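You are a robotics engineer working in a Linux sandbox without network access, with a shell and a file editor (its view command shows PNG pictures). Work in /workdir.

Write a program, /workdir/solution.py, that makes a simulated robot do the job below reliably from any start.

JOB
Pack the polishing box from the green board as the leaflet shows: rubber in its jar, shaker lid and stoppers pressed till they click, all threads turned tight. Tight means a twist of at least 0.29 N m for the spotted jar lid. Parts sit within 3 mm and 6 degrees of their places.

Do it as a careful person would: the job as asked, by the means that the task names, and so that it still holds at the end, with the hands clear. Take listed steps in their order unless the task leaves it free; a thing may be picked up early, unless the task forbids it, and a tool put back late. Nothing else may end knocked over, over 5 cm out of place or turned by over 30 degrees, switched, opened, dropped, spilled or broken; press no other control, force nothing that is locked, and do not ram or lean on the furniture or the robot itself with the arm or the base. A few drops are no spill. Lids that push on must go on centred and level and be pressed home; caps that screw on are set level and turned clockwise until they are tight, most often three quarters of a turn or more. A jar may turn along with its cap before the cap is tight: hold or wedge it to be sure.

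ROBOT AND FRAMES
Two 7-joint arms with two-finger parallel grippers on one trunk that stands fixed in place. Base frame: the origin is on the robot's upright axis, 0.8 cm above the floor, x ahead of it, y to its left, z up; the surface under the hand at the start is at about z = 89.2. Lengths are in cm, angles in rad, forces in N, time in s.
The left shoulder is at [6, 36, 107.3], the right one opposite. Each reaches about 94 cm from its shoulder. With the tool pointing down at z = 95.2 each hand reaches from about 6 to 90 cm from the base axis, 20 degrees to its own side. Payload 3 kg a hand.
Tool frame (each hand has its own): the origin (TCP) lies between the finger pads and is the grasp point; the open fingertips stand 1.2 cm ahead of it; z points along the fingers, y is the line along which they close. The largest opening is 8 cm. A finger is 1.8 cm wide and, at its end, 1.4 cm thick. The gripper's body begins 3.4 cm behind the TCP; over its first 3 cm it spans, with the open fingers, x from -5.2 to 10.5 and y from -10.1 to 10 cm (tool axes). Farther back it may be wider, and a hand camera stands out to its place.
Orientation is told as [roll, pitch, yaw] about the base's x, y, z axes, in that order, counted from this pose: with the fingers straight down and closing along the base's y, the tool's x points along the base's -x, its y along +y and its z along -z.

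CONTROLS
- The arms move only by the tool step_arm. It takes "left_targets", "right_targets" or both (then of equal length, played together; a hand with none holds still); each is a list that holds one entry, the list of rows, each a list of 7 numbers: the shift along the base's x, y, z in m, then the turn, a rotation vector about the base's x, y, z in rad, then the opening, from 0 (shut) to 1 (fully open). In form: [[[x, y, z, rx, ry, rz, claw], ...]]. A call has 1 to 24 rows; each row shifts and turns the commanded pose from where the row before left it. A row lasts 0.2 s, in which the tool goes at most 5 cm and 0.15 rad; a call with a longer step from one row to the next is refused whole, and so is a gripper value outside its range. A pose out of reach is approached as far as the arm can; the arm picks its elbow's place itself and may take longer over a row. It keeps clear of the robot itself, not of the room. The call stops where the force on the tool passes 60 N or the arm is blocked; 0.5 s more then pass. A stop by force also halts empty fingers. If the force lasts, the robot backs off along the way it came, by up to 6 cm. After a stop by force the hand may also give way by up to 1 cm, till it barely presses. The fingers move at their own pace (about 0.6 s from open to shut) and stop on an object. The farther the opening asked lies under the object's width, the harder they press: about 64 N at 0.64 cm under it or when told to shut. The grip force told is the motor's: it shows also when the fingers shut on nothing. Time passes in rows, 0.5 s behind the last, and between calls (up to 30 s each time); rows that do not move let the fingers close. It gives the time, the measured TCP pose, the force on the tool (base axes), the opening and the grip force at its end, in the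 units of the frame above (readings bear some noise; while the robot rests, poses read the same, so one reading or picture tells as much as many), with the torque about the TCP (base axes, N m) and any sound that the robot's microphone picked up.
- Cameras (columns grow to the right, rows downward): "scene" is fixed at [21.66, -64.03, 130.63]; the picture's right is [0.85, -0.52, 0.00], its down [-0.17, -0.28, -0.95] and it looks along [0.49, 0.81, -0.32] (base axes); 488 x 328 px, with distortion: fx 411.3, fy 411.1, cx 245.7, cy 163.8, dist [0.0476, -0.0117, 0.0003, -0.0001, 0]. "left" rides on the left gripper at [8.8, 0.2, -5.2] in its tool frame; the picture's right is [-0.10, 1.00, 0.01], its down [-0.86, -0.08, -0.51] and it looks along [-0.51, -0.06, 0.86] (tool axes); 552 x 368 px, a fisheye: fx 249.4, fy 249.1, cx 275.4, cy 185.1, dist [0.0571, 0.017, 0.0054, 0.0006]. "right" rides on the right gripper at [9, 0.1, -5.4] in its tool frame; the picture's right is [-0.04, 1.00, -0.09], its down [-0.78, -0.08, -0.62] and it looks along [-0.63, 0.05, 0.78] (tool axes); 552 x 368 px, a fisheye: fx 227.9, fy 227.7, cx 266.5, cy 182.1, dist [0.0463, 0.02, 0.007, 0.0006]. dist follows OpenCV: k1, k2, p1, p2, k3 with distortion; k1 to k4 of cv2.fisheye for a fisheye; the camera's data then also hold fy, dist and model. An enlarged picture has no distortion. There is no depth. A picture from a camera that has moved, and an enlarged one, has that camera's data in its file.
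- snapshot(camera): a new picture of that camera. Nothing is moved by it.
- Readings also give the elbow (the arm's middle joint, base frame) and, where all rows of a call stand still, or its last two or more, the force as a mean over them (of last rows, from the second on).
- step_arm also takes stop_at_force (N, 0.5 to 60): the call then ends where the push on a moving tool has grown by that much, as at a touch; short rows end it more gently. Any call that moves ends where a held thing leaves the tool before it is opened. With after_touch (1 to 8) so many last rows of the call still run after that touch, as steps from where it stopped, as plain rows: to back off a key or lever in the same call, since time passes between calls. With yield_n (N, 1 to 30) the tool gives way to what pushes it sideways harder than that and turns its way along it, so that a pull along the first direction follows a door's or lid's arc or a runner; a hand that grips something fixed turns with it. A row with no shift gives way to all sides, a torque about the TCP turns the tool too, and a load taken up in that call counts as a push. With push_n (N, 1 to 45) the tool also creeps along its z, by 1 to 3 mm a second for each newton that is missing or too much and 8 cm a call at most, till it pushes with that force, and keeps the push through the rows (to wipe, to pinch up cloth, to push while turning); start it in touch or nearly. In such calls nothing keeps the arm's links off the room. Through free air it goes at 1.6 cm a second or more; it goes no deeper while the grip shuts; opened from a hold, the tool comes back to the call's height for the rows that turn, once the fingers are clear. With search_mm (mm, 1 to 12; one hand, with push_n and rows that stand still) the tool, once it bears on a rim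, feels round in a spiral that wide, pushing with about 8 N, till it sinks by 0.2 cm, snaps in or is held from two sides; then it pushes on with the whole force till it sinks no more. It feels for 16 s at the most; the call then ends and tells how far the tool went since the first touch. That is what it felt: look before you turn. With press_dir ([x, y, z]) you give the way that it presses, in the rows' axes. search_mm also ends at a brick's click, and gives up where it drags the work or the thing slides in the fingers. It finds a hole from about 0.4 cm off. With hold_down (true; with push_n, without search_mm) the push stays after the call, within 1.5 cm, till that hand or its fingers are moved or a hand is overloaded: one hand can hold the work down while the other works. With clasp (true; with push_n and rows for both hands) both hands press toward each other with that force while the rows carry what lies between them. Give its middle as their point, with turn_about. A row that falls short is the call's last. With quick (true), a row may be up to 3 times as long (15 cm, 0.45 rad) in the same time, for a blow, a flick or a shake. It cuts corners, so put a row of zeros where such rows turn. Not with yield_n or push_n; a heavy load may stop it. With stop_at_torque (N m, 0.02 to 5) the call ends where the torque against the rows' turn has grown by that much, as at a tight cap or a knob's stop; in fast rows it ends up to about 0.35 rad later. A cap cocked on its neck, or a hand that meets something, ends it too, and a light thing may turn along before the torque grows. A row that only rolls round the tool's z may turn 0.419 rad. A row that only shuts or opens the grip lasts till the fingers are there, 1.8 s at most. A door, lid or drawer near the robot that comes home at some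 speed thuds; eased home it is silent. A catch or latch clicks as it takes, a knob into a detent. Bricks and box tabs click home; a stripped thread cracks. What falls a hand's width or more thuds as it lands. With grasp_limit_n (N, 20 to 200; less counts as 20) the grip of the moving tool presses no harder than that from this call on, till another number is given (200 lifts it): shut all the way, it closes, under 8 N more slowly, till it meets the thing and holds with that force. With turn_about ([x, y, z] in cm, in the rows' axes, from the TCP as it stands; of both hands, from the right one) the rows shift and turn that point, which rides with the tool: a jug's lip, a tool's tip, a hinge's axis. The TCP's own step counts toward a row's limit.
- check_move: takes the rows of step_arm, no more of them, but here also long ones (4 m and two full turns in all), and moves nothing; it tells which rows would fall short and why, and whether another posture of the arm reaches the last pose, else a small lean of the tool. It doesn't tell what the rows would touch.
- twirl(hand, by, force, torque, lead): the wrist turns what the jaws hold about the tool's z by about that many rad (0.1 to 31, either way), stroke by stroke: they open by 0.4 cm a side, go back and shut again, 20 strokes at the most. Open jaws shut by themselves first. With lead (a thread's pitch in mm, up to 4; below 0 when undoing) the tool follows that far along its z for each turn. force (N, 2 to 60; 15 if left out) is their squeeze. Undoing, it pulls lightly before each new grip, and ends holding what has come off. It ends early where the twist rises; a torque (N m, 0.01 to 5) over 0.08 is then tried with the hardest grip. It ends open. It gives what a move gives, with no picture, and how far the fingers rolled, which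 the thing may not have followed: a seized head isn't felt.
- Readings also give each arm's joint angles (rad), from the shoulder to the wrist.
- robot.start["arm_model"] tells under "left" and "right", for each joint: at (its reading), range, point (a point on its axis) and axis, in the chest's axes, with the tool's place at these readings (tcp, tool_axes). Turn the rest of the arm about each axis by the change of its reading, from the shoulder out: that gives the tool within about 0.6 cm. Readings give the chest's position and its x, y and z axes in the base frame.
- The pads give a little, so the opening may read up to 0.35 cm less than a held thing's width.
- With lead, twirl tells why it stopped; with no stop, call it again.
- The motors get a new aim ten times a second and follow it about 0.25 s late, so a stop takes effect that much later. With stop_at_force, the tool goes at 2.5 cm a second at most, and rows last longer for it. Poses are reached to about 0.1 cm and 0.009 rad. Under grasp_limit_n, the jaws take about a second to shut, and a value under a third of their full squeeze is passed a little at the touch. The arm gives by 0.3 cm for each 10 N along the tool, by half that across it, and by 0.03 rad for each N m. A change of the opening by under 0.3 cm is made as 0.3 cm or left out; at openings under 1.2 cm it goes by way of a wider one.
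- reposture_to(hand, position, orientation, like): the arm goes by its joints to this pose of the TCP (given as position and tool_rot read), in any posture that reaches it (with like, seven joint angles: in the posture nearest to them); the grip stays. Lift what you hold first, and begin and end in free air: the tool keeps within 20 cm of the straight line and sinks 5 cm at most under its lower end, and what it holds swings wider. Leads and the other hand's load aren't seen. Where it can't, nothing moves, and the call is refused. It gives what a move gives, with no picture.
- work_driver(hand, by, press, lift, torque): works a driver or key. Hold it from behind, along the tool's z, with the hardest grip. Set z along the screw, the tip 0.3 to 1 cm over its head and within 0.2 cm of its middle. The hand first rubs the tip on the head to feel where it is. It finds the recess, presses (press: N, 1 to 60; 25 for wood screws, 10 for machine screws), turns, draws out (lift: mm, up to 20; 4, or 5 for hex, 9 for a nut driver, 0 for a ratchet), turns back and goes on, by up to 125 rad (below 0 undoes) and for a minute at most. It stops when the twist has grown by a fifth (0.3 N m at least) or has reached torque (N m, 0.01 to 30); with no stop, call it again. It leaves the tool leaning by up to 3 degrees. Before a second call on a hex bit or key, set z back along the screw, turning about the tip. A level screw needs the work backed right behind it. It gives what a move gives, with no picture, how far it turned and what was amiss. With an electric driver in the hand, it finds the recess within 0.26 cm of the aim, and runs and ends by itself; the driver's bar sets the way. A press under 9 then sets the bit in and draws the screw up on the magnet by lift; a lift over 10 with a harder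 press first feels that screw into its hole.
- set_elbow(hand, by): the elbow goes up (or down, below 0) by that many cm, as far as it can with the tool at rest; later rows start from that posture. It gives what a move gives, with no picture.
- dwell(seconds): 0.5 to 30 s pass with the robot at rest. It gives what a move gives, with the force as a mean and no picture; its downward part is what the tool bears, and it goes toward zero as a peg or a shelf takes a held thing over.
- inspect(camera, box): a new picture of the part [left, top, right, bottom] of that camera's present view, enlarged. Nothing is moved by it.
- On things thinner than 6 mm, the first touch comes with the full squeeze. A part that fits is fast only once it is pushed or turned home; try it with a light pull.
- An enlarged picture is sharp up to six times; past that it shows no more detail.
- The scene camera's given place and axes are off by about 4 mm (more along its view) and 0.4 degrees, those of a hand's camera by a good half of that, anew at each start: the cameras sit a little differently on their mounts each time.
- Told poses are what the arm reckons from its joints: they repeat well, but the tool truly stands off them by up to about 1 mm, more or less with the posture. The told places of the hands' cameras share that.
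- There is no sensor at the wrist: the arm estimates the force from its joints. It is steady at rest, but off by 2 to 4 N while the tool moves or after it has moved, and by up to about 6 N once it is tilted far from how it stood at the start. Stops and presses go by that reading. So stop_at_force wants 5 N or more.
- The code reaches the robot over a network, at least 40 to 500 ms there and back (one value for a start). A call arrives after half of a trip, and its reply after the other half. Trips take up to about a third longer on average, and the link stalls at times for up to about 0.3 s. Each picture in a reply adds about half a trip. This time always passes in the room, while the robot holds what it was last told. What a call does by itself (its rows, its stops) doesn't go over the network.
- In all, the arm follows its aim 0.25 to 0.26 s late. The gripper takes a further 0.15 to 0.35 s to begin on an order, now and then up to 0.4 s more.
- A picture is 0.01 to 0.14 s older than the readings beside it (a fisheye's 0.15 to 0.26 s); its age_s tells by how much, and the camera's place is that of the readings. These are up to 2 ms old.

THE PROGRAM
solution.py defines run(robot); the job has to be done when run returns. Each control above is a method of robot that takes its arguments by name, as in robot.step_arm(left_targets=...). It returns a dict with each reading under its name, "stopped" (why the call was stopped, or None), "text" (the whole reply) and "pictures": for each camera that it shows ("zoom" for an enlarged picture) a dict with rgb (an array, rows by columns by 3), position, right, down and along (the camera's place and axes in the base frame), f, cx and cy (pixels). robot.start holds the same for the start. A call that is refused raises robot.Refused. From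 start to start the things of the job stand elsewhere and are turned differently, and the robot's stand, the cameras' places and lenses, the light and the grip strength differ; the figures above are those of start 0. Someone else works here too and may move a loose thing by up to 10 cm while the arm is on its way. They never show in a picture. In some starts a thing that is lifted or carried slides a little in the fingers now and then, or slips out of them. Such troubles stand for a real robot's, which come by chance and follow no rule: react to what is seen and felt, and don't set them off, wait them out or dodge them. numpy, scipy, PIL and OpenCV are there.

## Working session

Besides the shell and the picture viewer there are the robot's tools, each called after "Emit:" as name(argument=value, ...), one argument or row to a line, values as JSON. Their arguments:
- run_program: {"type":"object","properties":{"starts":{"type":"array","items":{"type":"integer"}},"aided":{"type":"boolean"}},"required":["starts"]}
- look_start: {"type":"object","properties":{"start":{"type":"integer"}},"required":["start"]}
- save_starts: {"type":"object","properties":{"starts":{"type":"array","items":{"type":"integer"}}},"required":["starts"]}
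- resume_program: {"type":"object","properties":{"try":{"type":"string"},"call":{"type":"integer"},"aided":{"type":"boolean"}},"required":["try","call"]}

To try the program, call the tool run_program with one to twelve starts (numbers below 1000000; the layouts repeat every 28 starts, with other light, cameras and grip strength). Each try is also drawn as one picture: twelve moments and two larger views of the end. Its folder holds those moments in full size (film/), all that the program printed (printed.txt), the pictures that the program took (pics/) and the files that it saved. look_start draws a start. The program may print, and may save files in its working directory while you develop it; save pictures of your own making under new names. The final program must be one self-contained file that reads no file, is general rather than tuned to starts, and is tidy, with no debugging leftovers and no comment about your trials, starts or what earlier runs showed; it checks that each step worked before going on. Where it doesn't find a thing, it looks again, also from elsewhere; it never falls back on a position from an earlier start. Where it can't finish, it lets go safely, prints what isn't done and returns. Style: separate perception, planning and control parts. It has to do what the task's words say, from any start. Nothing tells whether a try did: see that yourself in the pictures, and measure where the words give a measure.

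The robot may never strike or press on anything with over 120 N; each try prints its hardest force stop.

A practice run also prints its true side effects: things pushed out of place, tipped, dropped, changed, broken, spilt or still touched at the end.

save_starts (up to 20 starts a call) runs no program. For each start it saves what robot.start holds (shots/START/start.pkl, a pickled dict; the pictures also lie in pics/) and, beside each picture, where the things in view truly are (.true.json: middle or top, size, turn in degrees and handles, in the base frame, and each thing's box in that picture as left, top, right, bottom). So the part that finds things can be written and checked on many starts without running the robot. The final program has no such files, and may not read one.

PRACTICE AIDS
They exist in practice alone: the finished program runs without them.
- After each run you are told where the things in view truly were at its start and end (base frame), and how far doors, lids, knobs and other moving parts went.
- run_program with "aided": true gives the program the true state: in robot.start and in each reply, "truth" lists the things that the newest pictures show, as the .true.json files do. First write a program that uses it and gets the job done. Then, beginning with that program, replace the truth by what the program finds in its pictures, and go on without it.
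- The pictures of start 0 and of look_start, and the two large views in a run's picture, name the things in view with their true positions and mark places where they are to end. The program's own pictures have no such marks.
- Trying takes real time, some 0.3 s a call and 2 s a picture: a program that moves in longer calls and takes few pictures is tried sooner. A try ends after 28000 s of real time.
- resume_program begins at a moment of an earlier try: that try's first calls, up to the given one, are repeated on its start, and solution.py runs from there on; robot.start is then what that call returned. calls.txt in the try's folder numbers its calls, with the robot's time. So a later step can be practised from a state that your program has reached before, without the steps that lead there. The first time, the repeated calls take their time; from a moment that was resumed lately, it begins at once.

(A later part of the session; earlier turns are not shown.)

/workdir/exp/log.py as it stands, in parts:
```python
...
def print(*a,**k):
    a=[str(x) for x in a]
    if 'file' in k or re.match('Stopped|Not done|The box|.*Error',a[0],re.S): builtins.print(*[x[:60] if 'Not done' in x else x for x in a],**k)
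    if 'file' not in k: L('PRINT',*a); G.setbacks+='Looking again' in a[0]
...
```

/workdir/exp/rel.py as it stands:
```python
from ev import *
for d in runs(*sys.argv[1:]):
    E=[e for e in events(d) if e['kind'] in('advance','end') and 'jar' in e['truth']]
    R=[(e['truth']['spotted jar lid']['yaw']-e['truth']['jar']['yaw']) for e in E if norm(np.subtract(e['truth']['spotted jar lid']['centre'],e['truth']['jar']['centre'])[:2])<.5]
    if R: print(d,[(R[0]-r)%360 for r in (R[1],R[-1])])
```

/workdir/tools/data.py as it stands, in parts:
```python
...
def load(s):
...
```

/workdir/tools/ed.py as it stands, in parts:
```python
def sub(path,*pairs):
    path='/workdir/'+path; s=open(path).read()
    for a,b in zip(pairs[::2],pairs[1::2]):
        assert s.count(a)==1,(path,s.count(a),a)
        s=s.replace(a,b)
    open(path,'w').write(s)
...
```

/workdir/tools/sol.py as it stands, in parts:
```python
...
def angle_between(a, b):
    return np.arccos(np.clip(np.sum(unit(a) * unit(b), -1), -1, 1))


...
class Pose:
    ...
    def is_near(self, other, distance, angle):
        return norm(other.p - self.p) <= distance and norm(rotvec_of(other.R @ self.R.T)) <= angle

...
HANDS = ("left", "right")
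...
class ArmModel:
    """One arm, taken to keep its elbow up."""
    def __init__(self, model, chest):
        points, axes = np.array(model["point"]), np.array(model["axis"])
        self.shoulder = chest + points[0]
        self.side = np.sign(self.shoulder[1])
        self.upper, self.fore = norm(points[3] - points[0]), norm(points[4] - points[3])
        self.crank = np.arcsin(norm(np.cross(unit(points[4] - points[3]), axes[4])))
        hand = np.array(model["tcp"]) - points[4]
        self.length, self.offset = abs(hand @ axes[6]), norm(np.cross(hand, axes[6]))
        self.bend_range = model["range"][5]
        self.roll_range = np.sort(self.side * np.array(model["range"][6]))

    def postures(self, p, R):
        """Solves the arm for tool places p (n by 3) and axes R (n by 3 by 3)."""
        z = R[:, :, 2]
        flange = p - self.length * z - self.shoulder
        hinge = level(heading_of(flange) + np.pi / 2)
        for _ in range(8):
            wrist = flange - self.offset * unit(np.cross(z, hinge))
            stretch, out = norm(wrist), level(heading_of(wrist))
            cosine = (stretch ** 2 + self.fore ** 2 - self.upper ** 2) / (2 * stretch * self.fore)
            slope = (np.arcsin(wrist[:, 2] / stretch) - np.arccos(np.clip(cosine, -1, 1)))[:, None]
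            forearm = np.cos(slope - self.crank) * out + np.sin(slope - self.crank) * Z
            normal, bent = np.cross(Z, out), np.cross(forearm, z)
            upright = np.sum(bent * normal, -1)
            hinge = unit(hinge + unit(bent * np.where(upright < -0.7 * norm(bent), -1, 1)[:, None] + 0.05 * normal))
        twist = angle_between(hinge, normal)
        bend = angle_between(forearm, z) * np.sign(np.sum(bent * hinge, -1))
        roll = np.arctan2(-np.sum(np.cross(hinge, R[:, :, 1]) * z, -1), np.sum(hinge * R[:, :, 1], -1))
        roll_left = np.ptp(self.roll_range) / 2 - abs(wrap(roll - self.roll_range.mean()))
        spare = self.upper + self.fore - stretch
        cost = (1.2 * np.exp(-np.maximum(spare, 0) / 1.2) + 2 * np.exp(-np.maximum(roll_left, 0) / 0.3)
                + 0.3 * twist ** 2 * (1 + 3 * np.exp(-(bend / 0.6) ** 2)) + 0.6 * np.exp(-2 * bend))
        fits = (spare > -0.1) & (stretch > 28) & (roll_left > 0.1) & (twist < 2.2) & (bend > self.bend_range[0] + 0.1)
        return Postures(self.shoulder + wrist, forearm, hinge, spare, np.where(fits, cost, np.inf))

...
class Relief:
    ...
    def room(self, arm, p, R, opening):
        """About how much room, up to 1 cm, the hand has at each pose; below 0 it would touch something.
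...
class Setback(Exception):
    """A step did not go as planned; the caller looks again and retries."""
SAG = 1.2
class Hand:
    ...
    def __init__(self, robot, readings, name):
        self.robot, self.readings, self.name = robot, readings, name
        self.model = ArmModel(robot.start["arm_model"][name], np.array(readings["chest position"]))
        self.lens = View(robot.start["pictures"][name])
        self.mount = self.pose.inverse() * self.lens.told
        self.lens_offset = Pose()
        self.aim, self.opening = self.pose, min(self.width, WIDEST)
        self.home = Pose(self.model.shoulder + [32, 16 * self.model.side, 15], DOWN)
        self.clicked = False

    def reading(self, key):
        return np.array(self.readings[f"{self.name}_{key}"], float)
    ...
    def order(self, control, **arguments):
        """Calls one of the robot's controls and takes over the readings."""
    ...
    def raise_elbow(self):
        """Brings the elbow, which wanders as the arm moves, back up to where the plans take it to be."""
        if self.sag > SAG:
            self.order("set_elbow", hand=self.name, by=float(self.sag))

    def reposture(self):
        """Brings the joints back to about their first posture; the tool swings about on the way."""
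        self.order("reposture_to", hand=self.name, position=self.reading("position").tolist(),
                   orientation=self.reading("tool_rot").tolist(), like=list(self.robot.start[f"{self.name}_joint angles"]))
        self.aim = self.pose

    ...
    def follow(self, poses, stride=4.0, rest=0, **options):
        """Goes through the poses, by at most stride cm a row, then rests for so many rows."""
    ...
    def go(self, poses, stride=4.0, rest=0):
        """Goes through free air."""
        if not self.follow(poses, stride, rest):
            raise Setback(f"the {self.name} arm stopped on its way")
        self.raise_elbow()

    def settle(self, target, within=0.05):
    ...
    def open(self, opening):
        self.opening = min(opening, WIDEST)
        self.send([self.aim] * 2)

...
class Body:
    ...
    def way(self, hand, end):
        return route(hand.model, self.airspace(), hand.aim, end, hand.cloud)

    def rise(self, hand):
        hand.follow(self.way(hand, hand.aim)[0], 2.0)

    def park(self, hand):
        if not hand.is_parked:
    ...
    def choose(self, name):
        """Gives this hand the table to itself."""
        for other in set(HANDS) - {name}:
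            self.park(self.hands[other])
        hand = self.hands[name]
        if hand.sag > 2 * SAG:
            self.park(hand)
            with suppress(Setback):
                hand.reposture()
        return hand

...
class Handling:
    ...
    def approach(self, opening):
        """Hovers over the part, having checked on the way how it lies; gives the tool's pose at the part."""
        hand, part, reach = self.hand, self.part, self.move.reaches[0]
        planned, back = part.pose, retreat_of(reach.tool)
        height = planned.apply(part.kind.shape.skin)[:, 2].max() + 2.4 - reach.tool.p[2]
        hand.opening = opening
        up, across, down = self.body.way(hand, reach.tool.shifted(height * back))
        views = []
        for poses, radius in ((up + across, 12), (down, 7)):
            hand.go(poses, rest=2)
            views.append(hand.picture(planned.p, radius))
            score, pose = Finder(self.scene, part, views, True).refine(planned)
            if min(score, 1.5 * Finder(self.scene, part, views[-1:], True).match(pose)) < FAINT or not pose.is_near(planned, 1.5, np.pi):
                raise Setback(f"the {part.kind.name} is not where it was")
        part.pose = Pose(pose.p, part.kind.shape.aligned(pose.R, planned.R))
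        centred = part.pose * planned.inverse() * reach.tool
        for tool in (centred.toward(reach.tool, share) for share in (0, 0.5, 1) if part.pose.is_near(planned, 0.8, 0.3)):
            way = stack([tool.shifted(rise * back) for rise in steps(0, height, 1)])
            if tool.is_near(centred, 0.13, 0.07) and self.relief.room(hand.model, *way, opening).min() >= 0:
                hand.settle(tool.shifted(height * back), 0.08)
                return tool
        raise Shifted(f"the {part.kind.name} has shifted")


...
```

```bash
cd /workdir && sed -n 333,382p runs/027_start15/log.txt | cut -c1-250; cat src/60_route.py
```

```text
> advance =========== ['shaker lid'] call 274 t 520 cpu 77
 > run shaker lid: [98.59, 38.54, 90.35] tilt 0 err [-0.11, -0.06, 0.05] true tilt 0 left leans [43, 32] w DRAG at None cost 6.4 to [94.0, 42.39, 90.35] rest
  276 540s l24 [82.99, 38.88, 107.02] [0.33, 0.43, -2.17] F [1.0, 1.0, -2.0] Mz 0.08 w 0.0  
  277 544s l16 [97.5, 39.09, 107.04] [-0.3, 0.7, 2.82] F [0.0, 0.0, 0.0] Mz 0.18 w 0.0   SW26 ez114 q[-0.2, 1.1, 0.4, 0.6, -0.5, 0.7, -3.2]
  278 inspect
  279 547s l9 [97.91, 39.04, 93.2] [-0.3, 0.7, 2.82] F [0.0, 2.0, -1.0] Mz 0.12 w 0.0   SW25 ez108 q[-0.1, 1.3, 0.3, 0.6, -0.5, 0.5, -3.2]
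  280 inspect
  281 549s l2 [98.12, 39.17, 93.33] [-0.3, 0.7, 2.82] F [0.0, 3.0, 0.0] Mz 0.05 w 0.0   SW32 ez106 q[-0.1, 1.4, 0.3, 0.5, -0.5, 0.5, -3.2]
  282 551s l9 [98.15, 39.09, 92.63] [-0.3, 0.7, 2.82] F [-1.0, 1.0, 1.0] Mz 0.19 w 0.0 {'stop_at_force': 6.0} stopped in row 7 (left hand): the force on the tool changed by as much as was asked; the commanded pose now lies on the row's line, as far a
  283 554s l14 [94.3, 42.7, 92.49] [-0.37, 0.42, 2.75] F [3.0, 0.0, 12.0] Mz 0.06 w 0.0 {'push_n': np.float64(9.2)}  shaker lid@[94.4, 42.4, 90.3] y-9.0 t0 SW-158 ez100 q[-0.1, 1.5, 0.4, 0.1, -0.6, 1.0, -3.4]
  284 555s l2 [94.33, 42.74, 92.64] [-0.37, 0.42, 2.76] F [0.0, 1.0, 3.0] Mz 0.01 w 0.0  left hand out of reach, approached as far as the arm can: row 1 (row 1: joint 4 at its end (1 is at the shoulder); short by 0.4 cm and 0.0 rad) SW-158 ez100 q[-0
  285 558s l8 [93.89, 42.67, 106.94] [-0.37, 0.42, 2.75] F [2.0, 2.0, 0.0] Mz -0.03 w 0.0   SW-132 ez110 q[-0.1, 1.3, 0.9, 0.2, -1.1, 1.2, -3.4]
 < run shaker lid: [98.61, 38.58, 90.35] tilt 0 err [4.11, -3.92, 0.05] true tilt 0
  286 check left hand would fall short: row 2, 3, 4, 5, 6, 7, 8 (row 2: joint 4 at its end (1 is at the shoulder); short by 3.2 cm and 0.209 rad; another posture of the arm reaches the last pose)
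  287 check left hand would fall short: row 2, 3, 4, 5, 6, 7, 8 (row 2: joint 4 at its end (1 is at the shoulder); short by 3.3 cm and 0.209 rad; another posture of the arm reaches the last pose)
  288 check left hand would fall short: row 2, 3, 4, 5, 6, 7, 8, 9, 10 (row 2: joint 4 at its end (1 is at the shoulder); short by 3.2 cm and 0.244 rad; another posture of the arm reaches the last pose)
  289 check left hand would fall short: row 2, 3, 4, 5, 6, 7, 8, 9, 10 (row 2: joint 4 at its end (1 is at the shoulder); short by 1.5 cm and 0.14 rad; another posture of the arm reaches the last pose)
  290 check left hand would fall short: row 2, 3, 4, 5, 6, 7, 8 (row 2: joint 4 at its end (1 is at the shoulder); short by 4.2 cm and 0.401 rad; another posture of the arm reaches the last pose)
  291 check left hand would fall short: row 2, 3, 4, 5, 6, 7, 8 (row 2: joint 4 at its end (1 is at the shoulder); short by 5.5 cm and 0.384 rad; another posture of the arm reaches the last pose)
  292 check left hand would fall short: row 2, 3, 4, 5, 6, 7, 8 (row 2: joint 4 at its end (1 is at the shoulder); short by 3.0 cm and 0.314 rad; another posture of the arm reaches the last pose)
  293 check left hand would fall short: row 2, 3, 4, 5, 6, 7, 8 (row 2: joint 4 at its end (1 is at the shoulder); short by 5.1 cm and 0.332 rad; another posture of the arm reaches the last pose)
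  294 check left hand would fall short: row 2, 3, 4, 5, 6, 7, 8, 9 (row 2: joint 4 at its end (1 is at the shoulder); short by 1.6 cm and 0.14 rad; another posture of the arm reaches the last pose)
  295 check left hand would fall short: row 2, 3, 4, 5, 6, 7, 8 (row 2: joint 4 at its end (1 is at the shoulder); short by 5.1 cm and 0.436 rad; another posture of the arm reaches the last pose)
  296 check left hand would fall short: row 2, 3, 4, 5, 6, 7, 8, 9 (row 2: joint 4 at its end (1 is at the shoulder); short by 1.3 cm and 0.07 rad; another posture of the arm reaches the last pose)
  297 check left hand would fall short: row 3, 4, 5, 6 (row 3: joint 4 at its end (1 is at the shoulder); short by 1.5 cm and 0.14 rad; another posture of the arm reaches the last pose)
  298 check left hand would fall short: row 2, 3, 4, 5, 6, 7, 8, 9, 10 (row 2: joint 4 at its end (1 is at the shoulder); short by 1.4 cm and 0.14 rad; another posture of the arm reaches the last pose)
  299 check left hand would fall short: row 2, 3, 4, 5, 6, 7, 8, 9 (row 2: joint 4 at its end (1 is at the shoulder); short by 1.2 cm and 0.052 rad; another posture of the arm reaches the last pose)
  300 check left hand would fall short: row 2, 3, 4, 5, 6, 7, 8 (row 2: joint 4 at its end (1 is at the shoulder); short by 3.4 cm and 0.279 rad; another posture of the arm reaches the last pose)
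  ! follow_box the left hand finds no place to look from
 PRINT Looking again: the left hand finds no place to look from.
  301 check left hand would fall short: row 2, 3, 4, 5, 6, 7, 8 (row 2: joint 4 at its end (1 is at the shoulder); short by 3.2 cm and 0.209 rad; another posture of the arm reaches the last pose)
  302 check left hand would fall short: row 2, 3, 4, 5, 6, 7, 8 (row 2: joint 4 at its end (1 is at the shoulder); short by 3.3 cm and 0.209 rad; another posture of the arm reaches the last pose)
  303 check left hand would fall short: row 2, 3, 4, 5, 6, 7, 8, 9, 10 (row 2: joint 4 at its end (1 is at the shoulder); short by 3.2 cm and 0.244 rad; another posture of the arm reaches the last pose)
  304 check left hand would fall short: row 2, 3, 4, 5, 6, 7, 8, 9, 10 (row 2: joint 4 at its end (1 is at the shoulder); short by 1.5 cm and 0.14 rad; another posture of the arm reaches the last pose)
  305 check left hand would fall short: row 2, 3, 4, 5, 6, 7, 8 (row 2: joint 4 at its end (1 is at the shoulder); short by 4.2 cm and 0.401 rad; another posture of the arm reaches the last pose)
  306 check left hand would fall short: row 2, 3, 4, 5, 6, 7, 8 (row 2: joint 4 at its end (1 is at the shoulder); short by 5.5 cm and 0.384 rad; another posture of the arm reaches the last pose)
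  307 check left hand would fall short: row 2, 3, 4, 5, 6, 7, 8 (row 2: joint 4 at its end (1 is at the shoulder); short by 3.0 cm and 0.314 rad; another posture of the arm reaches the last pose)
  308 check left hand would fall short: row 2, 3, 4, 5, 6, 7, 8 (row 2: joint 4 at its end (1 is at the shoulder); short by 5.1 cm and 0.332 rad; another posture of the arm reaches the last pose)
  309 check left hand would fall short: row 2, 3, 4, 5, 6, 7, 8, 9 (row 2: joint 4 at its end (1 is at the shoulder); short by 1.6 cm and 0.14 rad; another posture of the arm reaches the last pose)
  310 check left hand would fall short: row 2, 3, 4, 5, 6, 7, 8 (row 2: joint 4 at its end (1 is at the shoulder); short by 5.1 cm and 0.436 rad; another posture of the arm reaches the last pose)
  311 check left hand would fall short: row 2, 3, 4, 5, 6, 7, 8, 9 (row 2: joint 4 at its end (1 is at the shoulder); short by 1.3 cm and 0.07 rad; another posture of the arm reaches the last pose)
  312 check left hand would fall short: row 3, 4, 5, 6 (row 3: joint 4 at its end (1 is at the shoulder); short by 1.5 cm and 0.14 rad; another posture of the arm reaches the last pose)
  313 check left hand would fall short: row 2, 3, 4, 5, 6, 7, 8, 9, 10 (row 2: joint 4 at its end (1 is at the shoulder); short by 1.4 cm and 0.14 rad; another posture of the arm reaches the last pose)
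  314 check left hand would fall short: row 2, 3, 4, 5, 6, 7, 8, 9 (row 2: joint 4 at its end (1 is at the shoulder); short by 1.2 cm and 0.052 rad; another posture of the arm reaches the last pose)
  315 check left hand would fall short: row 2, 3, 4, 5, 6, 7, 8 (row 2: joint 4 at its end (1 is at the shoulder); short by 3.4 cm and 0.279 rad; another posture of the arm reaches the last pose)
  ! follow_box the left hand finds no place to look from
 ! advance the left hand finds no place to look from
PRINT Stopped: the left hand finds no place to look from.
316 568s l24 [92.94, 42.9, 107.88] [-0.33, 0.43, 2.83] F [0.0, 2.0, -1.0] Mz 0.14 w 0.0  left hand out of reach, approached as far as the arm can: row 2 (row 2: joint 4 at its end (1 is at the shoulder); short by 1.4 cm and 0.07 rad) SW-123 ez110 q[-
PRINT Not done: shaker lid, shellac stick, cork block, polis


def route(arm, relief, start, end, cloud):
    """Tool poses that lead from start up, then over everything in the way, then down to end."""
    straight, R = stack(arm.sweep(start, end))
    spare = min(1.0, *arm.postures(straight, R).spare[[0, -1]].clip(0))
    p = arm.drawn_in(straight, R, spare)
    for spread in (3, 1, 1):
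        depth = np.maximum(relief.sinkage(p, R, cloud, 2.0)[0], relief.depth(arm.cloud(p, R), 2.0).max(1))
        heights = ndimage.maximum_filter1d(p[:, 2] + np.maximum(depth + 1.3, 0), spread)
        heights = np.minimum(np.maximum.accumulate(heights), np.maximum.accumulate(heights[::-1])[::-1])
        p = arm.drawn_in(np.c_[straight[:, :2], heights], R, spare)
    return (climb(arm, start, p[0, 2] - start.p[2]), [Pose(*pair) for pair in zip(p, R)][1:],
            climb(arm, end, p[-1, 2] - end.p[2])[-2::-1] + [end])


def climb(arm, start, rise):
    """Tool poses that lead straight up, but for giving way to the arm's reach."""
    p = start.p + steps(0, rise, 2.0)[1:, None] * Z
    spare = arm.postures(*stack([start])).spare.clip(0, 0.5)
    return [Pose(place, start.R) for place in arm.drawn_in(p, np.tile(start.R, (len(p), 1, 1)), spare)]


def widest_opening(relief, tool, least, more):
    """The opening, up to more above the least, that leaves the most room on both sides of the fingers."""
    openings = steps(least, min(least + more, WIDEST), 0.1)
    margins = np.array([0.125, 0.25, 0.5, 1.0])
    free = relief.finger_sinkage(*stack([tool] * len(openings)), openings, *margins) < -0.05
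    return openings[np.minimum((free * margins[:, None]).max(0) * 1.5, (openings - least) / 2 + LEAST_ROOM).argmax()]


GAZE = unit([-0.38, 0, 0.92])
ATTITUDES = np.array([tool_axes(lean * level(heading), spin)
                      for lean, heading in [(0, 0.0), *grid((0.25, 0.5, 0.75), np.arange(12) * np.pi / 6)]
                      for spin in np.arange(18) * np.pi / 9])


def viewpoints(arm, mount, relief, target, distance, sight, like, insist):
    """Tool poses from which the hand's camera looks at the target about along sight, best first.

    insist tells how much it counts that the tool's axes stay like the given ones.
    """
    p = target - ATTITUDES @ (distance * GAZE + mount.p)
    postures = arm.postures(p, ATTITUDES)
    cost = postures.cost + 5 * angle_between(ATTITUDES @ GAZE, sight) + insist * angle_between(ATTITUDES[:, :, 0], like[:, 0])
    best = np.array([i for i in cost.argsort() if np.isfinite(cost[i]) and postures.spare[i] > 1][:120], int)
    return [Pose(p[i], ATTITUDES[i]) for i in best[relief.room(arm, p[best], ATTITUDES[best], 0.0) > 0.9]]


STROKE = 0.25


def presses(scene, arms, part):
    """Hands, each with a tool pose at which its shut fingertips bear on the middle of the part's top; best first."""
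    top, grasps = part.kind.shape.height / 2 * Z, []
    for pitch in np.radians(np.arange(-30, 31, 10)):
        axes = turn(pitch * Y) @ DOWN
        grasps.append(Grasp(Pose(top - axes @ fingertip(axes), axes), 0.0, 4 * abs(pitch)))
    planner = Planner(scene, arms, part, grasps)
    plans = [(options.cost[row].min() + grasp.cost, options.hand, [options.best(row).tool])
             for options in (planner.options(hand, Seat(part.pose, 2.0)) for hand in arms) for row, grasp in enumerate(grasps)]
    return [plan[1:] for plan in sorted(plans, key=lambda plan: plan[0]) if plan[0] < BLOCKED]


def strokes(scene, arms, part, opening):
    """Hands, each with the tool poses of the longest clockwise turn that it can give the lid; best first."""
    relief, place, plans = Relief(scene, part), part.pose.p + 0.95 * Z, []
    for hand, arm in arms.items():
        spins = heading_of(place - arm.shoulder) + arm.roll_range.mean() + steps(2.5, -2.5, STROKE)
        poses = [Pose(place, tool_axes(0 * Z, spin)) for spin in spins]
        postures = arm.postures(*stack([pose.shifted(2 * Z) for pose in poses]))
        runs, count = ndimage.label(np.isfinite(postures.cost) & (relief.room(arm, *stack(poses), opening) > LEAST_ROOM))
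        for run in range(1, count + 1):
            plans.append((postures.cost.min() - 0.1 * np.sum(runs == run), hand, list(itertools.compress(poses, runs == run))))
    return [plan[1:] for plan in sorted(plans, key=lambda plan: plan[0]) if len(plan[2]) > 2]
```

View /workdir/runs/027_start15/film.png

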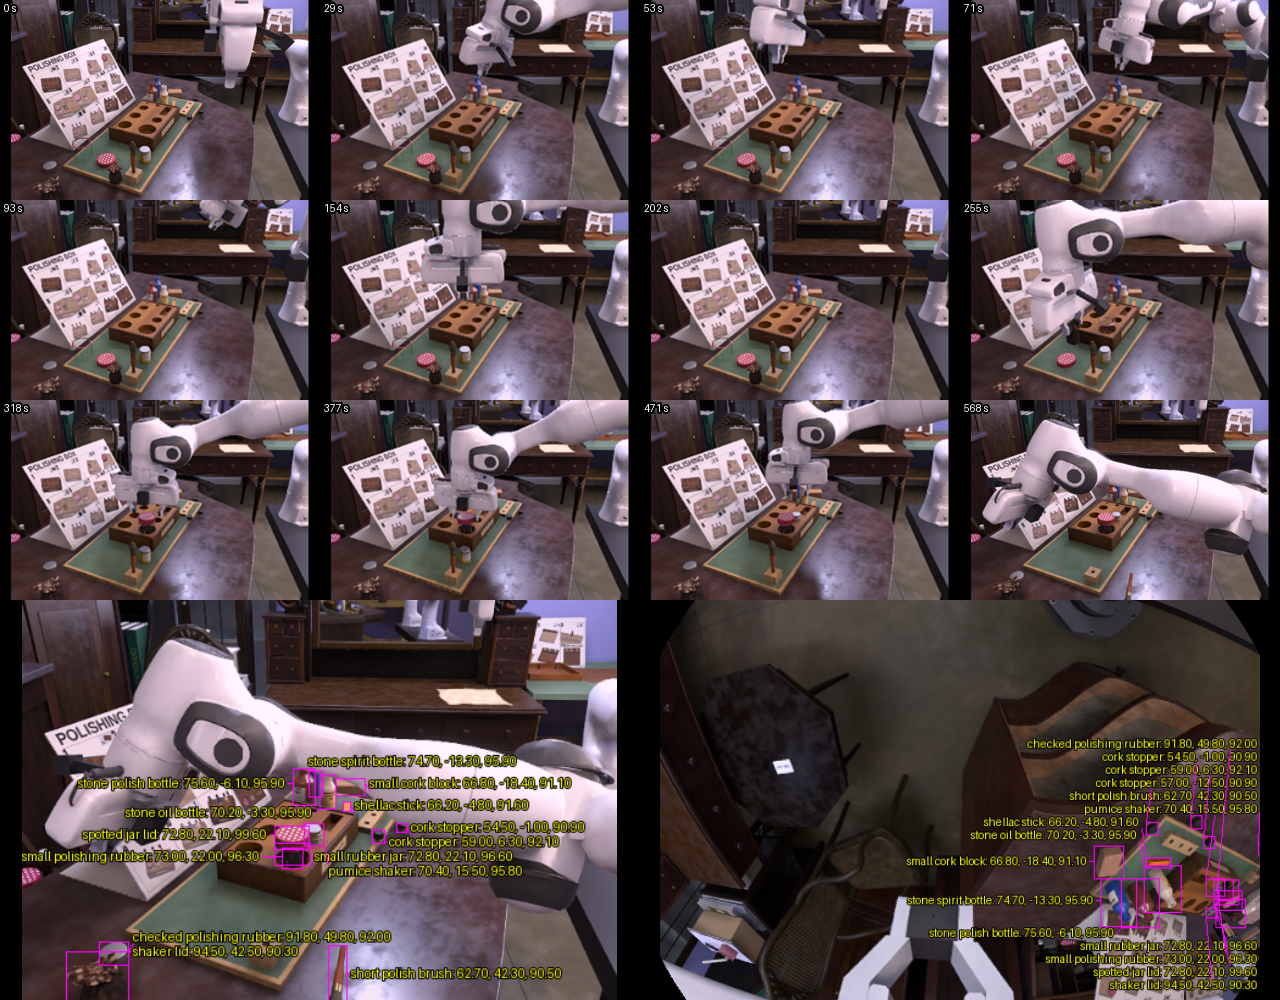

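```bash
cd /workdir && cat > /tmp/e2.py <<'EOF'
from ed import *
sub('src/50_arm.py','''        self.crank =''','''        self.straight = model["at"][3] - angle_between(points[3] - points[0], points[4] - points[3])
        self.crank =''','(spare > -0.1)','(spare > 0.08)')
sub('src/70_hand.py','''        if self.sag > SAG:
            self.order("set_elbow"''','''        joints = self.reading("joint angles")
        if joints[3] < self.model.straight - 0.05:
            self.reposture(joints + np.array([0, -0.4, 0, 0.8, 0, -0.4, 0]))
        if self.sag > SAG:
            self.order("set_elbow"''',
'''    def reposture(self):
        """Brings the joints back to about their first posture; the tool swings about on the way."""''','''    def reposture(self, joints):
        """Brings the arm as near to these joint angles as the tool's pose allows; the tool swings about on the way."""''',
'''like=list(self.robot.start[f"{self.name}_joint angles"]))''','''like=joints.tolist())''',
'''        self.clicked = False

    def reading''','''        self.first_joints, self.clicked = self.reading("joint angles"), False

    def reading''',
'hand.reposture()','hand.reposture(hand.first_joints)',
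'''        if not self.follow(poses, stride, rest):
            raise Setback(f"the {self.name} arm stopped on its way")
        self.raise_elbow()
''','''        arrived = self.follow(poses, stride, rest)
        self.raise_elbow()
        if not arrived:
            raise Setback(f"the {self.name} arm stopped on its way")
''',
'''        hand.follow(self.way(hand, hand.aim)[0], 2.0)
''','''        hand.follow(self.way(hand, hand.aim)[0], 2.0)
        hand.raise_elbow()
''')
sub('src/60_route.py','spare[[0, -1]].clip(0))','spare[[0, -1]].clip(0.2))','spare.clip(0, 0.5)','spare.clip(0.1, 0.5)')
sub('src/74_handler.py','''            if tool.is_near(centred, 0.13, 0.07) and self.relief.room(hand.model, *way, opening).min() >= 0:
''','''            room = min(*self.relief.room(hand.model, *way, opening), hand.model.postures(*way).spare[0])
            if room >= 0 and tool.is_near(centred, 0.13, 0.07):
''')
EOF
./py /tmp/e2.py && ./py tools/build.py exp/log.py; cat exp/why7.py; cat tools/ev.py; cat tools/resume.py; ./py - <<'EOF'
import pickle,numpy as np
from sol import *
s=pickle.load(open('runs/027_start15/start.pkl','rb'))
for h in HANDS:
    a=ArmModel(s['arm_model'][h],np.array(s['chest position'])); print(a.straight,a.upper,a.fore,a.length,a.offset,s['arm_model'][h]['range'])
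EOF
```

```text
from ev import *
import time
for a in sys.argv[1:]:
    d,i,n=a.split(':'); e=[e for e in events(d) if e['kind']=='advance' and e['n']==int(n)][-1]; sc=scene_of(e); ARMS=arms_of(d); part=sc.parts[int(i)]
    step=[s for s in ALLSTEPS if s.kind is part.kind][0]
    for k in range(3):
        t=time.time(); m=next(Planner(sc,ARMS,part).plan(Seat(sc.box*step.place,step.depth,step.short,step)),None)
        print(a,k,m and (m.part.kind.name,'drag' if not m.grasp else '',round(m.cost,1),sc.board.R.T@(m.seat.pose.p-m.part.pose.p),norm((m.reaches[0].tool.apply(fingertip(m.reaches[0].tool.R))-part.pose.p)[:2]).round(2)),int(time.time()-t))
        if m: break
        sc.trim_clutter(part.pose.p)
import sys,pickle,glob,json,os
sys.path.insert(0,'/workdir/tools')
from sol import *
from show import sheet
from PIL import Image
cv2.setNumThreads(1); np.set_printoptions(precision=2,suppress=True,linewidth=200)
P=lambda x:x and Pose(*x)
ALLSTEPS=sum(STEPS,[])
def events(d):
    f=open(f'/workdir/runs/{d}/events.pkl','rb'); out=[]
    while True:
        try: e=pickle.load(f); e['run']=d; out.append(e)
        except EOFError: break
    V=[e for e in out if e['kind']=='view']; F=sorted(glob.glob(f'/workdir/runs/{d}/pics/*_zoom.png'),key=lambda f:int(os.path.basename(f).split('_')[0]))
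    for e,f in zip(V[::-1],F[::-1]): e['file']=f[:-4]
    return out
def runs(*pats): return [os.path.basename(d) for p in pats for d in sorted(glob.glob(f'/workdir/runs/{p}*')) if os.path.exists(d+'/events.pkl')]
def scene_of(e):
    s=Scene(); s.board=P(e.get('board',e['box'])); s.box,s.leaflet=P(e['box']),P(e['leaflet'])
    for p,(a,b) in zip(s.parts,e['parts']): p.pose,p.packed=P(a),b
    if 'clutter' in e: s.clutter=e['clutter'].astype(float)
    return s
def view_of(e):
    b=e['file']; d=json.load(open(b+'.json')); d=d.get('camera',d) if 'position' not in d else d
    d['rgb']=np.array(Image.open(b+'.png').convert('RGB')); v=View(d,e['hand'],P(e['tool']),e['opening']); v.scale=e['scale']; v.pose=v.told*P(e['hands'][e['hand']][2]); return v
def true_of(e,part,near=None):
    T=[t for n,t in e['truth'].items() if n.rstrip('012')==part.kind.name]
    return min(T,key=lambda t:norm((near if near is not None else part.pose.p)-t['centre']))
def draw(v,*items,gamma=.8):
    im=np.ascontiguousarray((255*(v.rgb/255.)**gamma).astype(np.uint8))
    for pts,c in items:
        for q in v.project(pts): cv2.circle(im,(int(q[0]*16),int(q[1]*16)),18,c,-1,cv2.LINE_AA,4)
    return im
def arms_of(d):
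    st=pickle.load(open(f'/workdir/runs/{d}/start.pkl','rb')); return {h:ArmModel(st['arm_model'][h],np.array(st['chest position'])) for h in HANDS}
"""resume.py RUNDIR CALL [count]: builds a solution that takes up the state saved at the advance with that call number"""
import sys,pickle,base64,zlib,subprocess,numpy as np
def events(d):
    f=open(f'/workdir/runs/{d}/events.pkl','rb')
    while True:
        try: yield pickle.load(f)
        except EOFError: return
if __name__=='__main__':
    d,n=sys.argv[1],int(sys.argv[2])
    S=[e for e in events(d) if e['kind']=='advance' and e['n']==n][0]
    S['start']=pickle.load(open(f'/workdir/runs/{d}/start.pkl','rb')); S['count']=int(sys.argv[3]) if len(sys.argv)>3 else 0
    for p in S['start']['pictures'].values(): p['rgb']=np.zeros_like(p['rgb'])
    open('/tmp/res.py','w').write(f"RESUME=pickle.loads(zlib.decompress(base64.b64decode({base64.b64encode(zlib.compress(pickle.dumps(S)))!r})))\n")
    subprocess.run(['python3','/workdir/tools/build.py','/workdir/exp/log.py','/tmp/res.py',*sys.argv[4:]])
0.4670972307814223 32.65967850423516 39.27378769612118 20.706305 8.795418483624013 [[-2.86234, 2.86234], [-1.72788, 1.72788], [-2.86234, 2.86234], [0.10472, 3.03687], [-2.86234, 2.86234], [-0.57596, 3.12414], [-3.64774, 2.07694]]
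0.4670099419556384 32.66411180485397 39.271809227485306 20.699237000000004 8.799596165548959 [[-2.86234, 2.86234], [-1.72788, 1.72788], [-2.86234, 2.86234], [0.10472, 3.03687], [-2.86234, 2.86234], [-0.57596, 3.12414], [-3.64774, 2.07694]]
```

```bash
cd /workdir && grep -n "shaker lid@" runs/027_start13/log.txt | cut -c1-260; grep -n "jar@" runs/027_start17/log.txt | head -2| cut -c1-260; grep -c "not where" runs/0[12]*/log.txt | grep -v ":0"; ./py exp/why7.py 027_start15:8:274 027_start15:8:246
```

```text
269:   217 421s l9 [93.3, 12.13, 92.79] [-0.01, 0.66, 2.79] F [-1.0, 1.0, -1.0] Mz -0.07 w 4.8   shaker lid@[99.1, 9.4, 89.8] y-90.0 t0 SW36 ez110 q[0.0, 1.3, 0.5, 0.8, -0.6, 0.6, -3.0]
65:   65 123s l6 [74.72, 7.93, 99.79] [0.0, 0.01, -1.22] F [3.0, 0.0, 1.0] Mz 0.06 w 7.96   jar@[68.4, 7.8, 94.1] y88.0 t0 SW22 ez125 q[0.1, 0.8, 0.5, 1.2, -0.4, 1.3, -0.7]
93:  89 155s l10 [68.44, 7.66, 103.9] [0.0, 0.13, -1.39] F [2.0, 0.0, -3.0] Mz -0.06 w 4.86   jar@[68.4, 7.7, 100.3] y87.0 t0
runs/017_start1/log.txt:36
runs/019_start3/log.txt:3
runs/020_start2/log.txt:3
runs/020_start24/log.txt:3
runs/020_start25/log.txt:3
runs/022_start7/log.txt:3
runs/022_start8/log.txt:15
runs/025_start10/log.txt:3
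runs/025_start16/log.txt:3
runs/027_start13/log.txt:3
runs/027_start17/log.txt:3
027_start15:8:274 0 ('shaker lid', 'drag', np.float64(6.1), array([-2.42, -5.49,  0.  ]), np.float64(0.75)) 11
027_start15:8:246 0 ('brush', '', np.float64(2.8), array([  1.42, -10.04,  -6.59]), np.float64(25.85)) 13
```

Emit:
run_program(
  starts=[15,19,21,26,41,44],
  aided=true,
)

```text
start 15: the program ran to its end; ended at 1188 s after 603 calls; force stops 0; side effects: none; picture: runs/028_start15/film.png
truly, at the start (base frame, cm): stone polish bottle middle [75.5, -6.1, 95.9], turned 136.0 degrees; stone spirit bottle middle [74.6, -13.3, 95.9], turned 16.0 degrees; stone oil bottle middle [70.1, -3.3, 95.9], turned -142.0 degrees; small rubber jar middle [90.2, 33.9, 94.4], turned 12.0 degrees; small polishing rubber middle [77.6, 42.5, 93.7], turned -58.0 degrees; pumice shaker middle [71.2, 32.7, 93.2], turned -123.0 degrees; short polish brush middle [72.7, 41.0, 97.3], turned -58.0 degrees; shellac stick middle [66.1, -4.8, 91.6], turned 134.0 degrees; small cork block middle [66.8, -18.4, 91.1], turned 12.0 degrees; cork stopper middle [57.0, -12.5, 90.9], turned 78.0 degrees; cork stopper middle [58.8, 6.4, 92.1], turned 67.0 degrees; cork stopper middle [54.5, -1.0, 90.9], turned -177.0 degrees; spotted jar lid middle [82.5, 35.1, 91.7], turned -86.0 degrees; shaker lid middle [98.7, 38.6, 90.3], turned -6.0 degrees; fitted polishing box middle [74.1, 14.1, 93.5], turned -106.0 degrees
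truly, at the end (base frame, cm): stone polish bottle middle [80.7, 20.3, 97.1], turned 180.0 degrees; stone spirit bottle middle [78.6, 13.4, 97.1], turned 149.0 degrees; stone oil bottle middle [76.7, 6.8, 97.1], turned -90.0 degrees; small rubber jar middle [72.6, 22.1, 96.6], turned 66.0 degrees; small polishing rubber middle [72.7, 22.1, 96.3], turned -98.0 degrees; pumice shaker middle [70.3, 15.4, 95.8], turned -149.0 degrees; short polish brush middle [76.0, 2.9, 98.4], turned 105.0 degrees; shellac stick middle [71.9, 4.2, 95.6], turned -16.0 degrees; small cork block middle [68.1, 8.3, 95.6], turned -106.0 degrees; cork stopper middle [76.7, 6.8, 102.1], turned 32.0 degrees; cork stopper middle [80.7, 20.3, 102.1], turned 92.0 degrees; cork stopper middle [78.6, 13.4, 102.1], turned 57.0 degrees; spotted jar lid middle [72.6, 22.1, 99.6], turned -131.0 degrees; shaker lid middle [70.3, 15.4, 97.8], turned 31.0 degrees
The box is packed.

start 19: the program ran to its end; ended at 1024 s after 586 calls; force stops 0; side effects: none; picture: runs/028_start19/film.png
truly, at the start (base frame, cm): stone polish bottle middle [67.7, -23.9, 96.8], turned 120.0 degrees; stone spirit bottle middle [63.8, -37.3, 92.7], turned 161.0 degrees; stone oil bottle middle [63.9, -16.2, 96.8], turned -139.0 degrees; small rubber jar middle [81.1, 15.1, 95.3], turned -23.0 degrees; small polishing rubber middle [67.3, 18.4, 94.6], turned 33.0 degrees; pumice shaker middle [90.1, 25.0, 92.9], turned -112.0 degrees; short polish brush middle [66.1, 28.5, 98.2], turned 108.0 degrees; shellac stick middle [56.5, -12.0, 92.6], turned 136.0 degrees; small cork block middle [52.8, -22.1, 94.1], turned -175.0 degrees; cork stopper middle [45.1, -13.9, 91.8], turned 31.0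 degrees; cork stopper middle [46.6, -8.9, 91.7], turned 77.0 degrees; cork stopper middle [43.7, -20.3, 91.8], turned -21.0 degrees; spotted jar lid middle [78.1, 25.4, 92.6], turned -55.0 degrees; shaker lid middle [71.5, 36.7, 91.3], turned -85.0 degrees; fitted polishing box middle [66.1, 1.5, 94.4], turned -109.0 degrees; leaflet middle [90.4, -6.9, 104.0], turned -109.0 degrees
truly, at the end (base frame, cm): stone polish bottle middle [73.1, 7.2, 98.0], turned 20.0 degrees; stone spirit bottle middle [70.7, 0.4, 98.0], turned 88.0 degrees; stone oil bottle middle [68.6, -6.0, 98.0], turned -108.0 degrees; small rubber jar middle [65.2, 9.5, 97.5], turned 99.0 degrees; small polishing rubber middle [65.4, 9.5, 97.2], turned -93.0 degrees; pumice shaker middle [62.4, 3.0, 96.7], turned -72.0 degrees; short polish brush middle [67.6, -9.8, 99.3], turned 148.0 degrees; shellac stick middle [63.4, -8.4, 96.5], turned -19.0 degrees; small cork block middle [59.9, -4.0, 96.5], turned -109.0 degrees; cork stopper middle [70.7, 0.4, 103.0], turned -169.0 degrees; cork stopper middle [68.6, -6.0, 103.0], turned 7.0 degrees; cork stopper middle [73.1, 7.2, 103.0], turned -71.0 degrees; spotted jar lid middle [65.2, 9.5, 100.6], turned -83.0 degrees; shaker lid middle [62.4, 3.0, 98.7], turned 155.0 degrees
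The box is packed.

start 21: the program ran to its end; ended at 1283 s after 640 calls; force stops 0; side effects: none; picture: runs/028_start21/film.png
truly, at the start (base frame, cm): stone polish bottle middle [63.1, -29.5, 95.6], turned -124.0 degrees; stone spirit bottle middle [55.8, -35.8, 95.6], turned -170.0 degrees; stone oil bottle middle [55.5, -29.5, 95.6], turned -83.0 degrees; small rubber jar middle [78.8, 2.1, 94.1], turned 96.0 degrees; small polishing rubber middle [65.8, 8.7, 93.5], turned 39.0 degrees; pumice shaker middle [76.0, 21.3, 91.7], turned 76.0 degrees; short polish brush middle [67.3, 15.7, 97.0], turned 143.0 degrees; shellac stick middle [50.8, -23.7, 91.4], turned 125.0 degrees; small cork block middle [49.5, -35.5, 92.9], turned 52.0 degrees; cork stopper middle [44.5, -17.9, 91.8], turned -177.0 degrees; cork stopper middle [37.6, -33.3, 90.6], turned 158.0 degrees; cork stopper middle [35.5, -27.0, 90.6], turned -118.0 degrees; spotted jar lid middle [74.0, 11.7, 91.4], turned -85.0 degrees; shaker lid middle [87.4, 5.2, 91.0], turned 69.0 degrees; fitted polishing box middle [62.0, -10.8, 93.2], turned -120.0 degrees; leaflet middle [84.2, -23.8, 102.8], turned -120.0 degrees
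truly, at the end (base frame, cm): stone polish bottle middle [70.3, -6.7, 96.8], turned -55.0 degrees; stone spirit bottle middle [66.4, -13.0, 96.8], turned -152.0 degrees; stone oil bottle middle [62.9, -18.7, 96.8], turned -75.0 degrees; small rubber jar middle [63.0, -3.0, 96.3], turned -116.0 degrees; small polishing rubber middle [63.1, -2.9, 96.1], turned -34.0 degrees; pumice shaker middle [59.1, -8.7, 95.5], turned 25.0 degrees; short polish brush middle [61.2, -22.3, 98.1], turned -159.0 degrees; shellac stick middle [57.5, -20.1, 95.3], turned -32.0 degrees; small cork block middle [55.0, -15.0, 95.3], turned 59.0 degrees; cork stopper middle [70.3, -6.7, 101.8], turned 97.0 degrees; cork stopper middle [62.9, -18.7, 101.8], turned 13.0 degrees; cork stopper middle [66.4, -13.0, 101.8], turned 51.0 degrees; spotted jar lid middle [63.0, -3.0, 99.4], turned -47.0 degrees; shaker lid middle [59.1, -8.7, 97.6], turned 157.0 degrees
The box is packed.

start 26: the program ran to its end; ended at 937 s after 483 calls; force stops 0; side effects: none; picture: runs/028_start26/film.png
truly, at the start (base frame, cm): stone polish bottle middle [45.5, -10.9, 95.4], turned 102.0 degrees; stone spirit bottle middle [68.6, -9.7, 95.4], turned 171.0 degrees; stone oil bottle middle [57.9, -14.4, 95.4], turned 27.0 degrees; small rubber jar middle [75.1, 30.4, 93.9], turned 11.0 degrees; small polishing rubber middle [86.0, 38.0, 92.0], turned -30.0 degrees; pumice shaker middle [65.8, 46.7, 91.5], turned -152.0 degrees; short polish brush middle [60.7, 40.2, 96.8], turned -104.0 degrees; shellac stick middle [56.8, -5.3, 91.1], turned 51.0 degrees; small cork block middle [70.8, -15.0, 92.7], turned -27.0 degrees; cork stopper middle [47.6, 7.8, 90.4], turned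 136.0 degrees; cork stopper middle [49.3, 2.1, 91.6], turned 94.0 degrees; cork stopper middle [44.4, -3.3, 90.2], turned 154.0 degrees; spotted jar lid middle [64.2, 31.6, 91.2], turned 142.0 degrees; shaker lid middle [80.1, 35.4, 91.0], turned -94.0 degrees; fitted polishing box middle [63.8, 13.4, 93.0], turned -103.0 degrees; baize work board middle [64.0, 13.4, 91.2], turned -103.0 degrees
truly, at the end (base frame, cm): stone polish bottle middle [70.1, 20.0, 96.6], turned 139.0 degrees; stone spirit bottle middle [68.5, 12.8, 96.6], turned 78.0 degrees; stone oil bottle middle [66.9, 6.2, 96.6], turned 41.0 degrees; small rubber jar middle [62.0, 21.2, 96.1], turned -82.0 degrees; small polishing rubber middle [61.7, 21.1, 95.8], turned 151.0 degrees; pumice shaker middle [60.0, 14.5, 95.3], turned 133.0 degrees; short polish brush middle [66.5, 2.3, 97.9], turned -163.0 degrees; shellac stick middle [62.1, 3.2, 95.1], turned 77.0 degrees; small cork block middle [58.1, 7.3, 95.1], turned 77.0 degrees; cork stopper middle [68.5, 12.8, 101.6], turned 83.0 degrees; cork stopper middle [70.1, 20.0, 101.6], turned 51.0 degrees; cork stopper middle [66.9, 6.2, 101.6], turned -142.0 degrees; spotted jar lid middle [62.0, 21.2, 99.1], turned -172.0 degrees; shaker lid middle [60.0, 14.5, 97.3], turned -167.0 degrees
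The box is packed.

start 41: the program ran to its end; ended at 1049 s after 594 calls; force stops 0; side effects: none; picture: runs/028_start41/film.png
truly, at the start (base frame, cm): stone polish bottle middle [66.4, -28.5, 95.4], turned -16.0 degrees; stone spirit bottle middle [65.1, -44.6, 91.3], turned 166.0 degrees; stone oil bottle middle [64.1, -21.4, 95.4], turned -61.0 degrees; small rubber jar middle [79.6, 8.3, 93.9], turned 23.0 degrees; small polishing rubber middle [83.8, 24.1, 92.0], turned 96.0 degrees; pumice shaker middle [75.0, 22.0, 92.7], turned 16.0 degrees; short polish brush middle [69.8, 22.1, 96.8], turned -84.0 degrees; shellac stick middle [56.5, -19.3, 91.1], turned 128.0 degrees; small cork block middle [58.7, -28.8, 92.7], turned -37.0 degrees; cork stopper middle [43.0, -26.8, 90.4], turned -83.0 degrees; cork stopper middle [45.4, -17.7, 90.4], turned 116.0 degrees; cork stopper middle [49.9, -13.8, 91.6], turned -6.0 degrees; spotted jar lid middle [73.8, 29.6, 90.0], turned -66.0 degrees; shaker lid middle [93.7, 11.9, 89.8], turned -104.0 degrees; fitted polishing box middle [67.3, -4.7, 93.0], turned -115.0 degrees; leaflet middle [90.6, -15.4, 102.6], turned -115.0 degrees
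truly, at the end (base frame, cm): stone polish bottle middle [74.8, 0.2, 96.6], turned -101.0 degrees; stone spirit bottle middle [71.8, -6.3, 96.6], turned -20.0 degrees; stone oil bottle middle [68.9, -12.4, 96.6], turned -57.0 degrees; small rubber jar middle [67.4, 3.2, 96.1], turned 166.0 degrees; small polishing rubber middle [67.5, 3.1, 95.8], turned -123.0 degrees; pumice shaker middle [63.8, -2.8, 95.3], turned -50.0 degrees; short polish brush middle [67.5, -16.1, 97.9], turned 155.0 degrees; shellac stick middle [63.5, -14.3, 95.1], turned -26.0 degrees; small cork block middle [60.6, -9.5, 95.1], turned -116.0 degrees; cork stopper middle [68.9, -12.4, 101.6], turned -29.0 degrees; cork stopper middle [71.8, -6.3, 101.6], turned 31.0 degrees; cork stopper middle [74.8, 0.2, 101.6], turned -152.0 degrees; spotted jar lid middle [67.4, 3.2, 99.1], turned -44.0 degrees; shaker lid middle [63.8, -2.8, 97.3], turned -9.0 degrees
The box is packed.

start 44: the program ran to its end; ended at 1174 s after 558 calls; force stops 0; side effects: none; picture: runs/028_start44/film.png
truly, at the start (base frame, cm): stone polish bottle middle [58.2, -37.0, 97.0], turned -39.0 degrees; stone spirit bottle middle [52.5, -45.5, 97.0], turned -152.0 degrees; stone oil bottle middle [49.9, -41.4, 97.0], turned 37.0 degrees; small rubber jar middle [76.6, -9.1, 95.5], turned 63.0 degrees; small polishing rubber middle [71.1, 13.1, 93.6], turned 19.0 degrees; pumice shaker middle [68.2, 2.4, 94.3], turned -122.0 degrees; short polish brush middle [66.7, 7.2, 98.4], turned 30.0 degrees; shellac stick middle [50.2, -32.9, 92.7], turned 95.0 degrees; small cork block middle [40.5, -39.4, 94.3], turned 147.0 degrees; cork stopper middle [38.8, -30.0, 92.0], turned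 91.0 degrees; cork stopper middle [44.5, -32.0, 93.6], turned 82.0 degrees; cork stopper middle [39.8, -20.6, 92.0], turned -70.0 degrees; spotted jar lid middle [90.5, -1.2, 91.6], turned 101.0 degrees; shaker lid middle [76.1, 3.4, 92.6], turned -128.0 degrees; fitted polishing box middle [61.8, -19.4, 94.6], turned -119.0 degrees; baize work board middle [61.9, -19.5, 92.8], turned -119.0 degrees
truly, at the end (base frame, cm): stone polish bottle middle [69.5, -14.9, 98.2], turned -18.0 degrees; stone spirit bottle middle [65.9, -21.1, 98.2], turned -122.0 degrees; stone oil bottle middle [62.6, -27.0, 98.2], turned 62.0 degrees; small rubber jar middle [62.1, -11.4, 97.7], turned -88.0 degrees; small polishing rubber middle [62.0, -11.5, 97.4], turned -180.0 degrees; pumice shaker middle [58.3, -17.1, 96.9], turned -151.0 degrees; short polish brush middle [60.9, -30.7, 99.5], turned 30.0 degrees; shellac stick middle [57.1, -28.4, 96.7], turned -29.0 degrees; small cork block middle [54.4, -23.5, 96.7], turned -120.0 degrees; cork stopper middle [65.9, -21.1, 103.2], turned 141.0 degrees; cork stopper middle [69.5, -14.9, 103.2], turned 88.0 degrees; cork stopper middle [62.6, -27.0, 103.2], turned -110.0 degrees; spotted jar lid middle [62.1, -11.4, 100.7], turned 39.0 degrees; shaker lid middle [58.3, -17.1, 98.9], turned 133.0 degrees
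The box is packed.
```

```bash
cd /workdir; ./py tools/sm.py 028; ./py exp/rel.py 028
```

```text
== 028_start15
 doubt rubber; doubt stopper; doubt stopper;. | . | 132 lid l[0,0] g30 0.0 0.61 | . | 230 brush l[-45,45] rest | 257 lid l[43,32] rest | . | 308 spirit r[0,0] rest | 339 polish r[7,8] rest | . | 393 block r[-22,68,0,0] rest | . | . | . | . | . | . | . | 577 brush l[-22,68] !The box is packed. | END 603 1187.5 cpu 145.4485551
== 028_start19
. | . | 102 lid l[0,0] g59 0.21 0.15 0.58 | . | . | 263 stick r[0,0,45,-45] rest | . | . | . | . | 374 spirit r[0,0,45,-45] rest | . | 423 stopper l[0,0] !stopper is not where it was. | . | 475 stopper l[-7,-8,45,-45] rest | . | . | 565 brush l[-7,-8] !The box is packed. | END 586 1023.5 cpu 95.96560105
== 028_start21
 doubt polish bottle; doubt shaker lid; doubt stopper;. | . | 122 lid l[7,8] g33 0.28 0.0 0.34 0.53 | 284 shaker l[7,8] SLIP !left arm stopped on its way. | . | 326 lid l[31,60] !shaker lid has shifted. | . | 360 stick l[7,8,45,-45] rest !shellac stick has shifted. | 365 stick l[8,8,45,-45] rest !shellac stick was missed. | 390 stick r[-7,-8,45,-45] rest | . | . | . | . | . | . | . | 566 stopper l[0,0,45,-45] rest | . | 619 brush r[-8,-8] !The box is packed. | END 640 1282.4 cpu 104.9554615
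== 028_start26
. | . | 96 lid l[0,0]s g36 0.32 0.49 | . | 211 lid l[0,0]s | 240 stick r[7,8,45,-45] rest | . | . | . | . | . | . | . | 425 stopper l[15,-45]s | 460 brush l[8,8] !The box is packed. | END 483 936.6 cpu 67.32143148
== 028_start41
 doubt polish bottle;. | . | 104 lid l[0,0] g63 0.12 0.19 0.47 | . | . | 281 stick l[0,0,45,-45] rest | . | 339 oil r[8,8] rest | . | . | . | 430 spirit r[0,0,45,-45] rest | . | . | . | . | 565 brush l[23,23] !The box is packed. | END 594 1048.5 cpu 79.04035016
== 028_start44
 doubt stopper; doubt stopper;. | . | 140 lid r[40,40] rest | 167 lid r[38,38] g52 0.51 | . | . | 283 stick r[0,0,45,-45] rest | . | . | . | . | . | 410 stopper r[0,0]s | . | 463 stopper l[45,-23,45,-45] rest | 504 stopper r[45,-45]s | 538 brush r[-8,-8] !The box is packed. | END 558 1173.5 cpu 117.8580312
028_start15 [270.0, 270.0]
028_start19 [271.0, 271.0]
028_start21 [270.0, 270.0]
028_start26 [264.0, 264.0]
028_start41 [271.0, 271.0]
028_start44 [269.0, 270.0]
```

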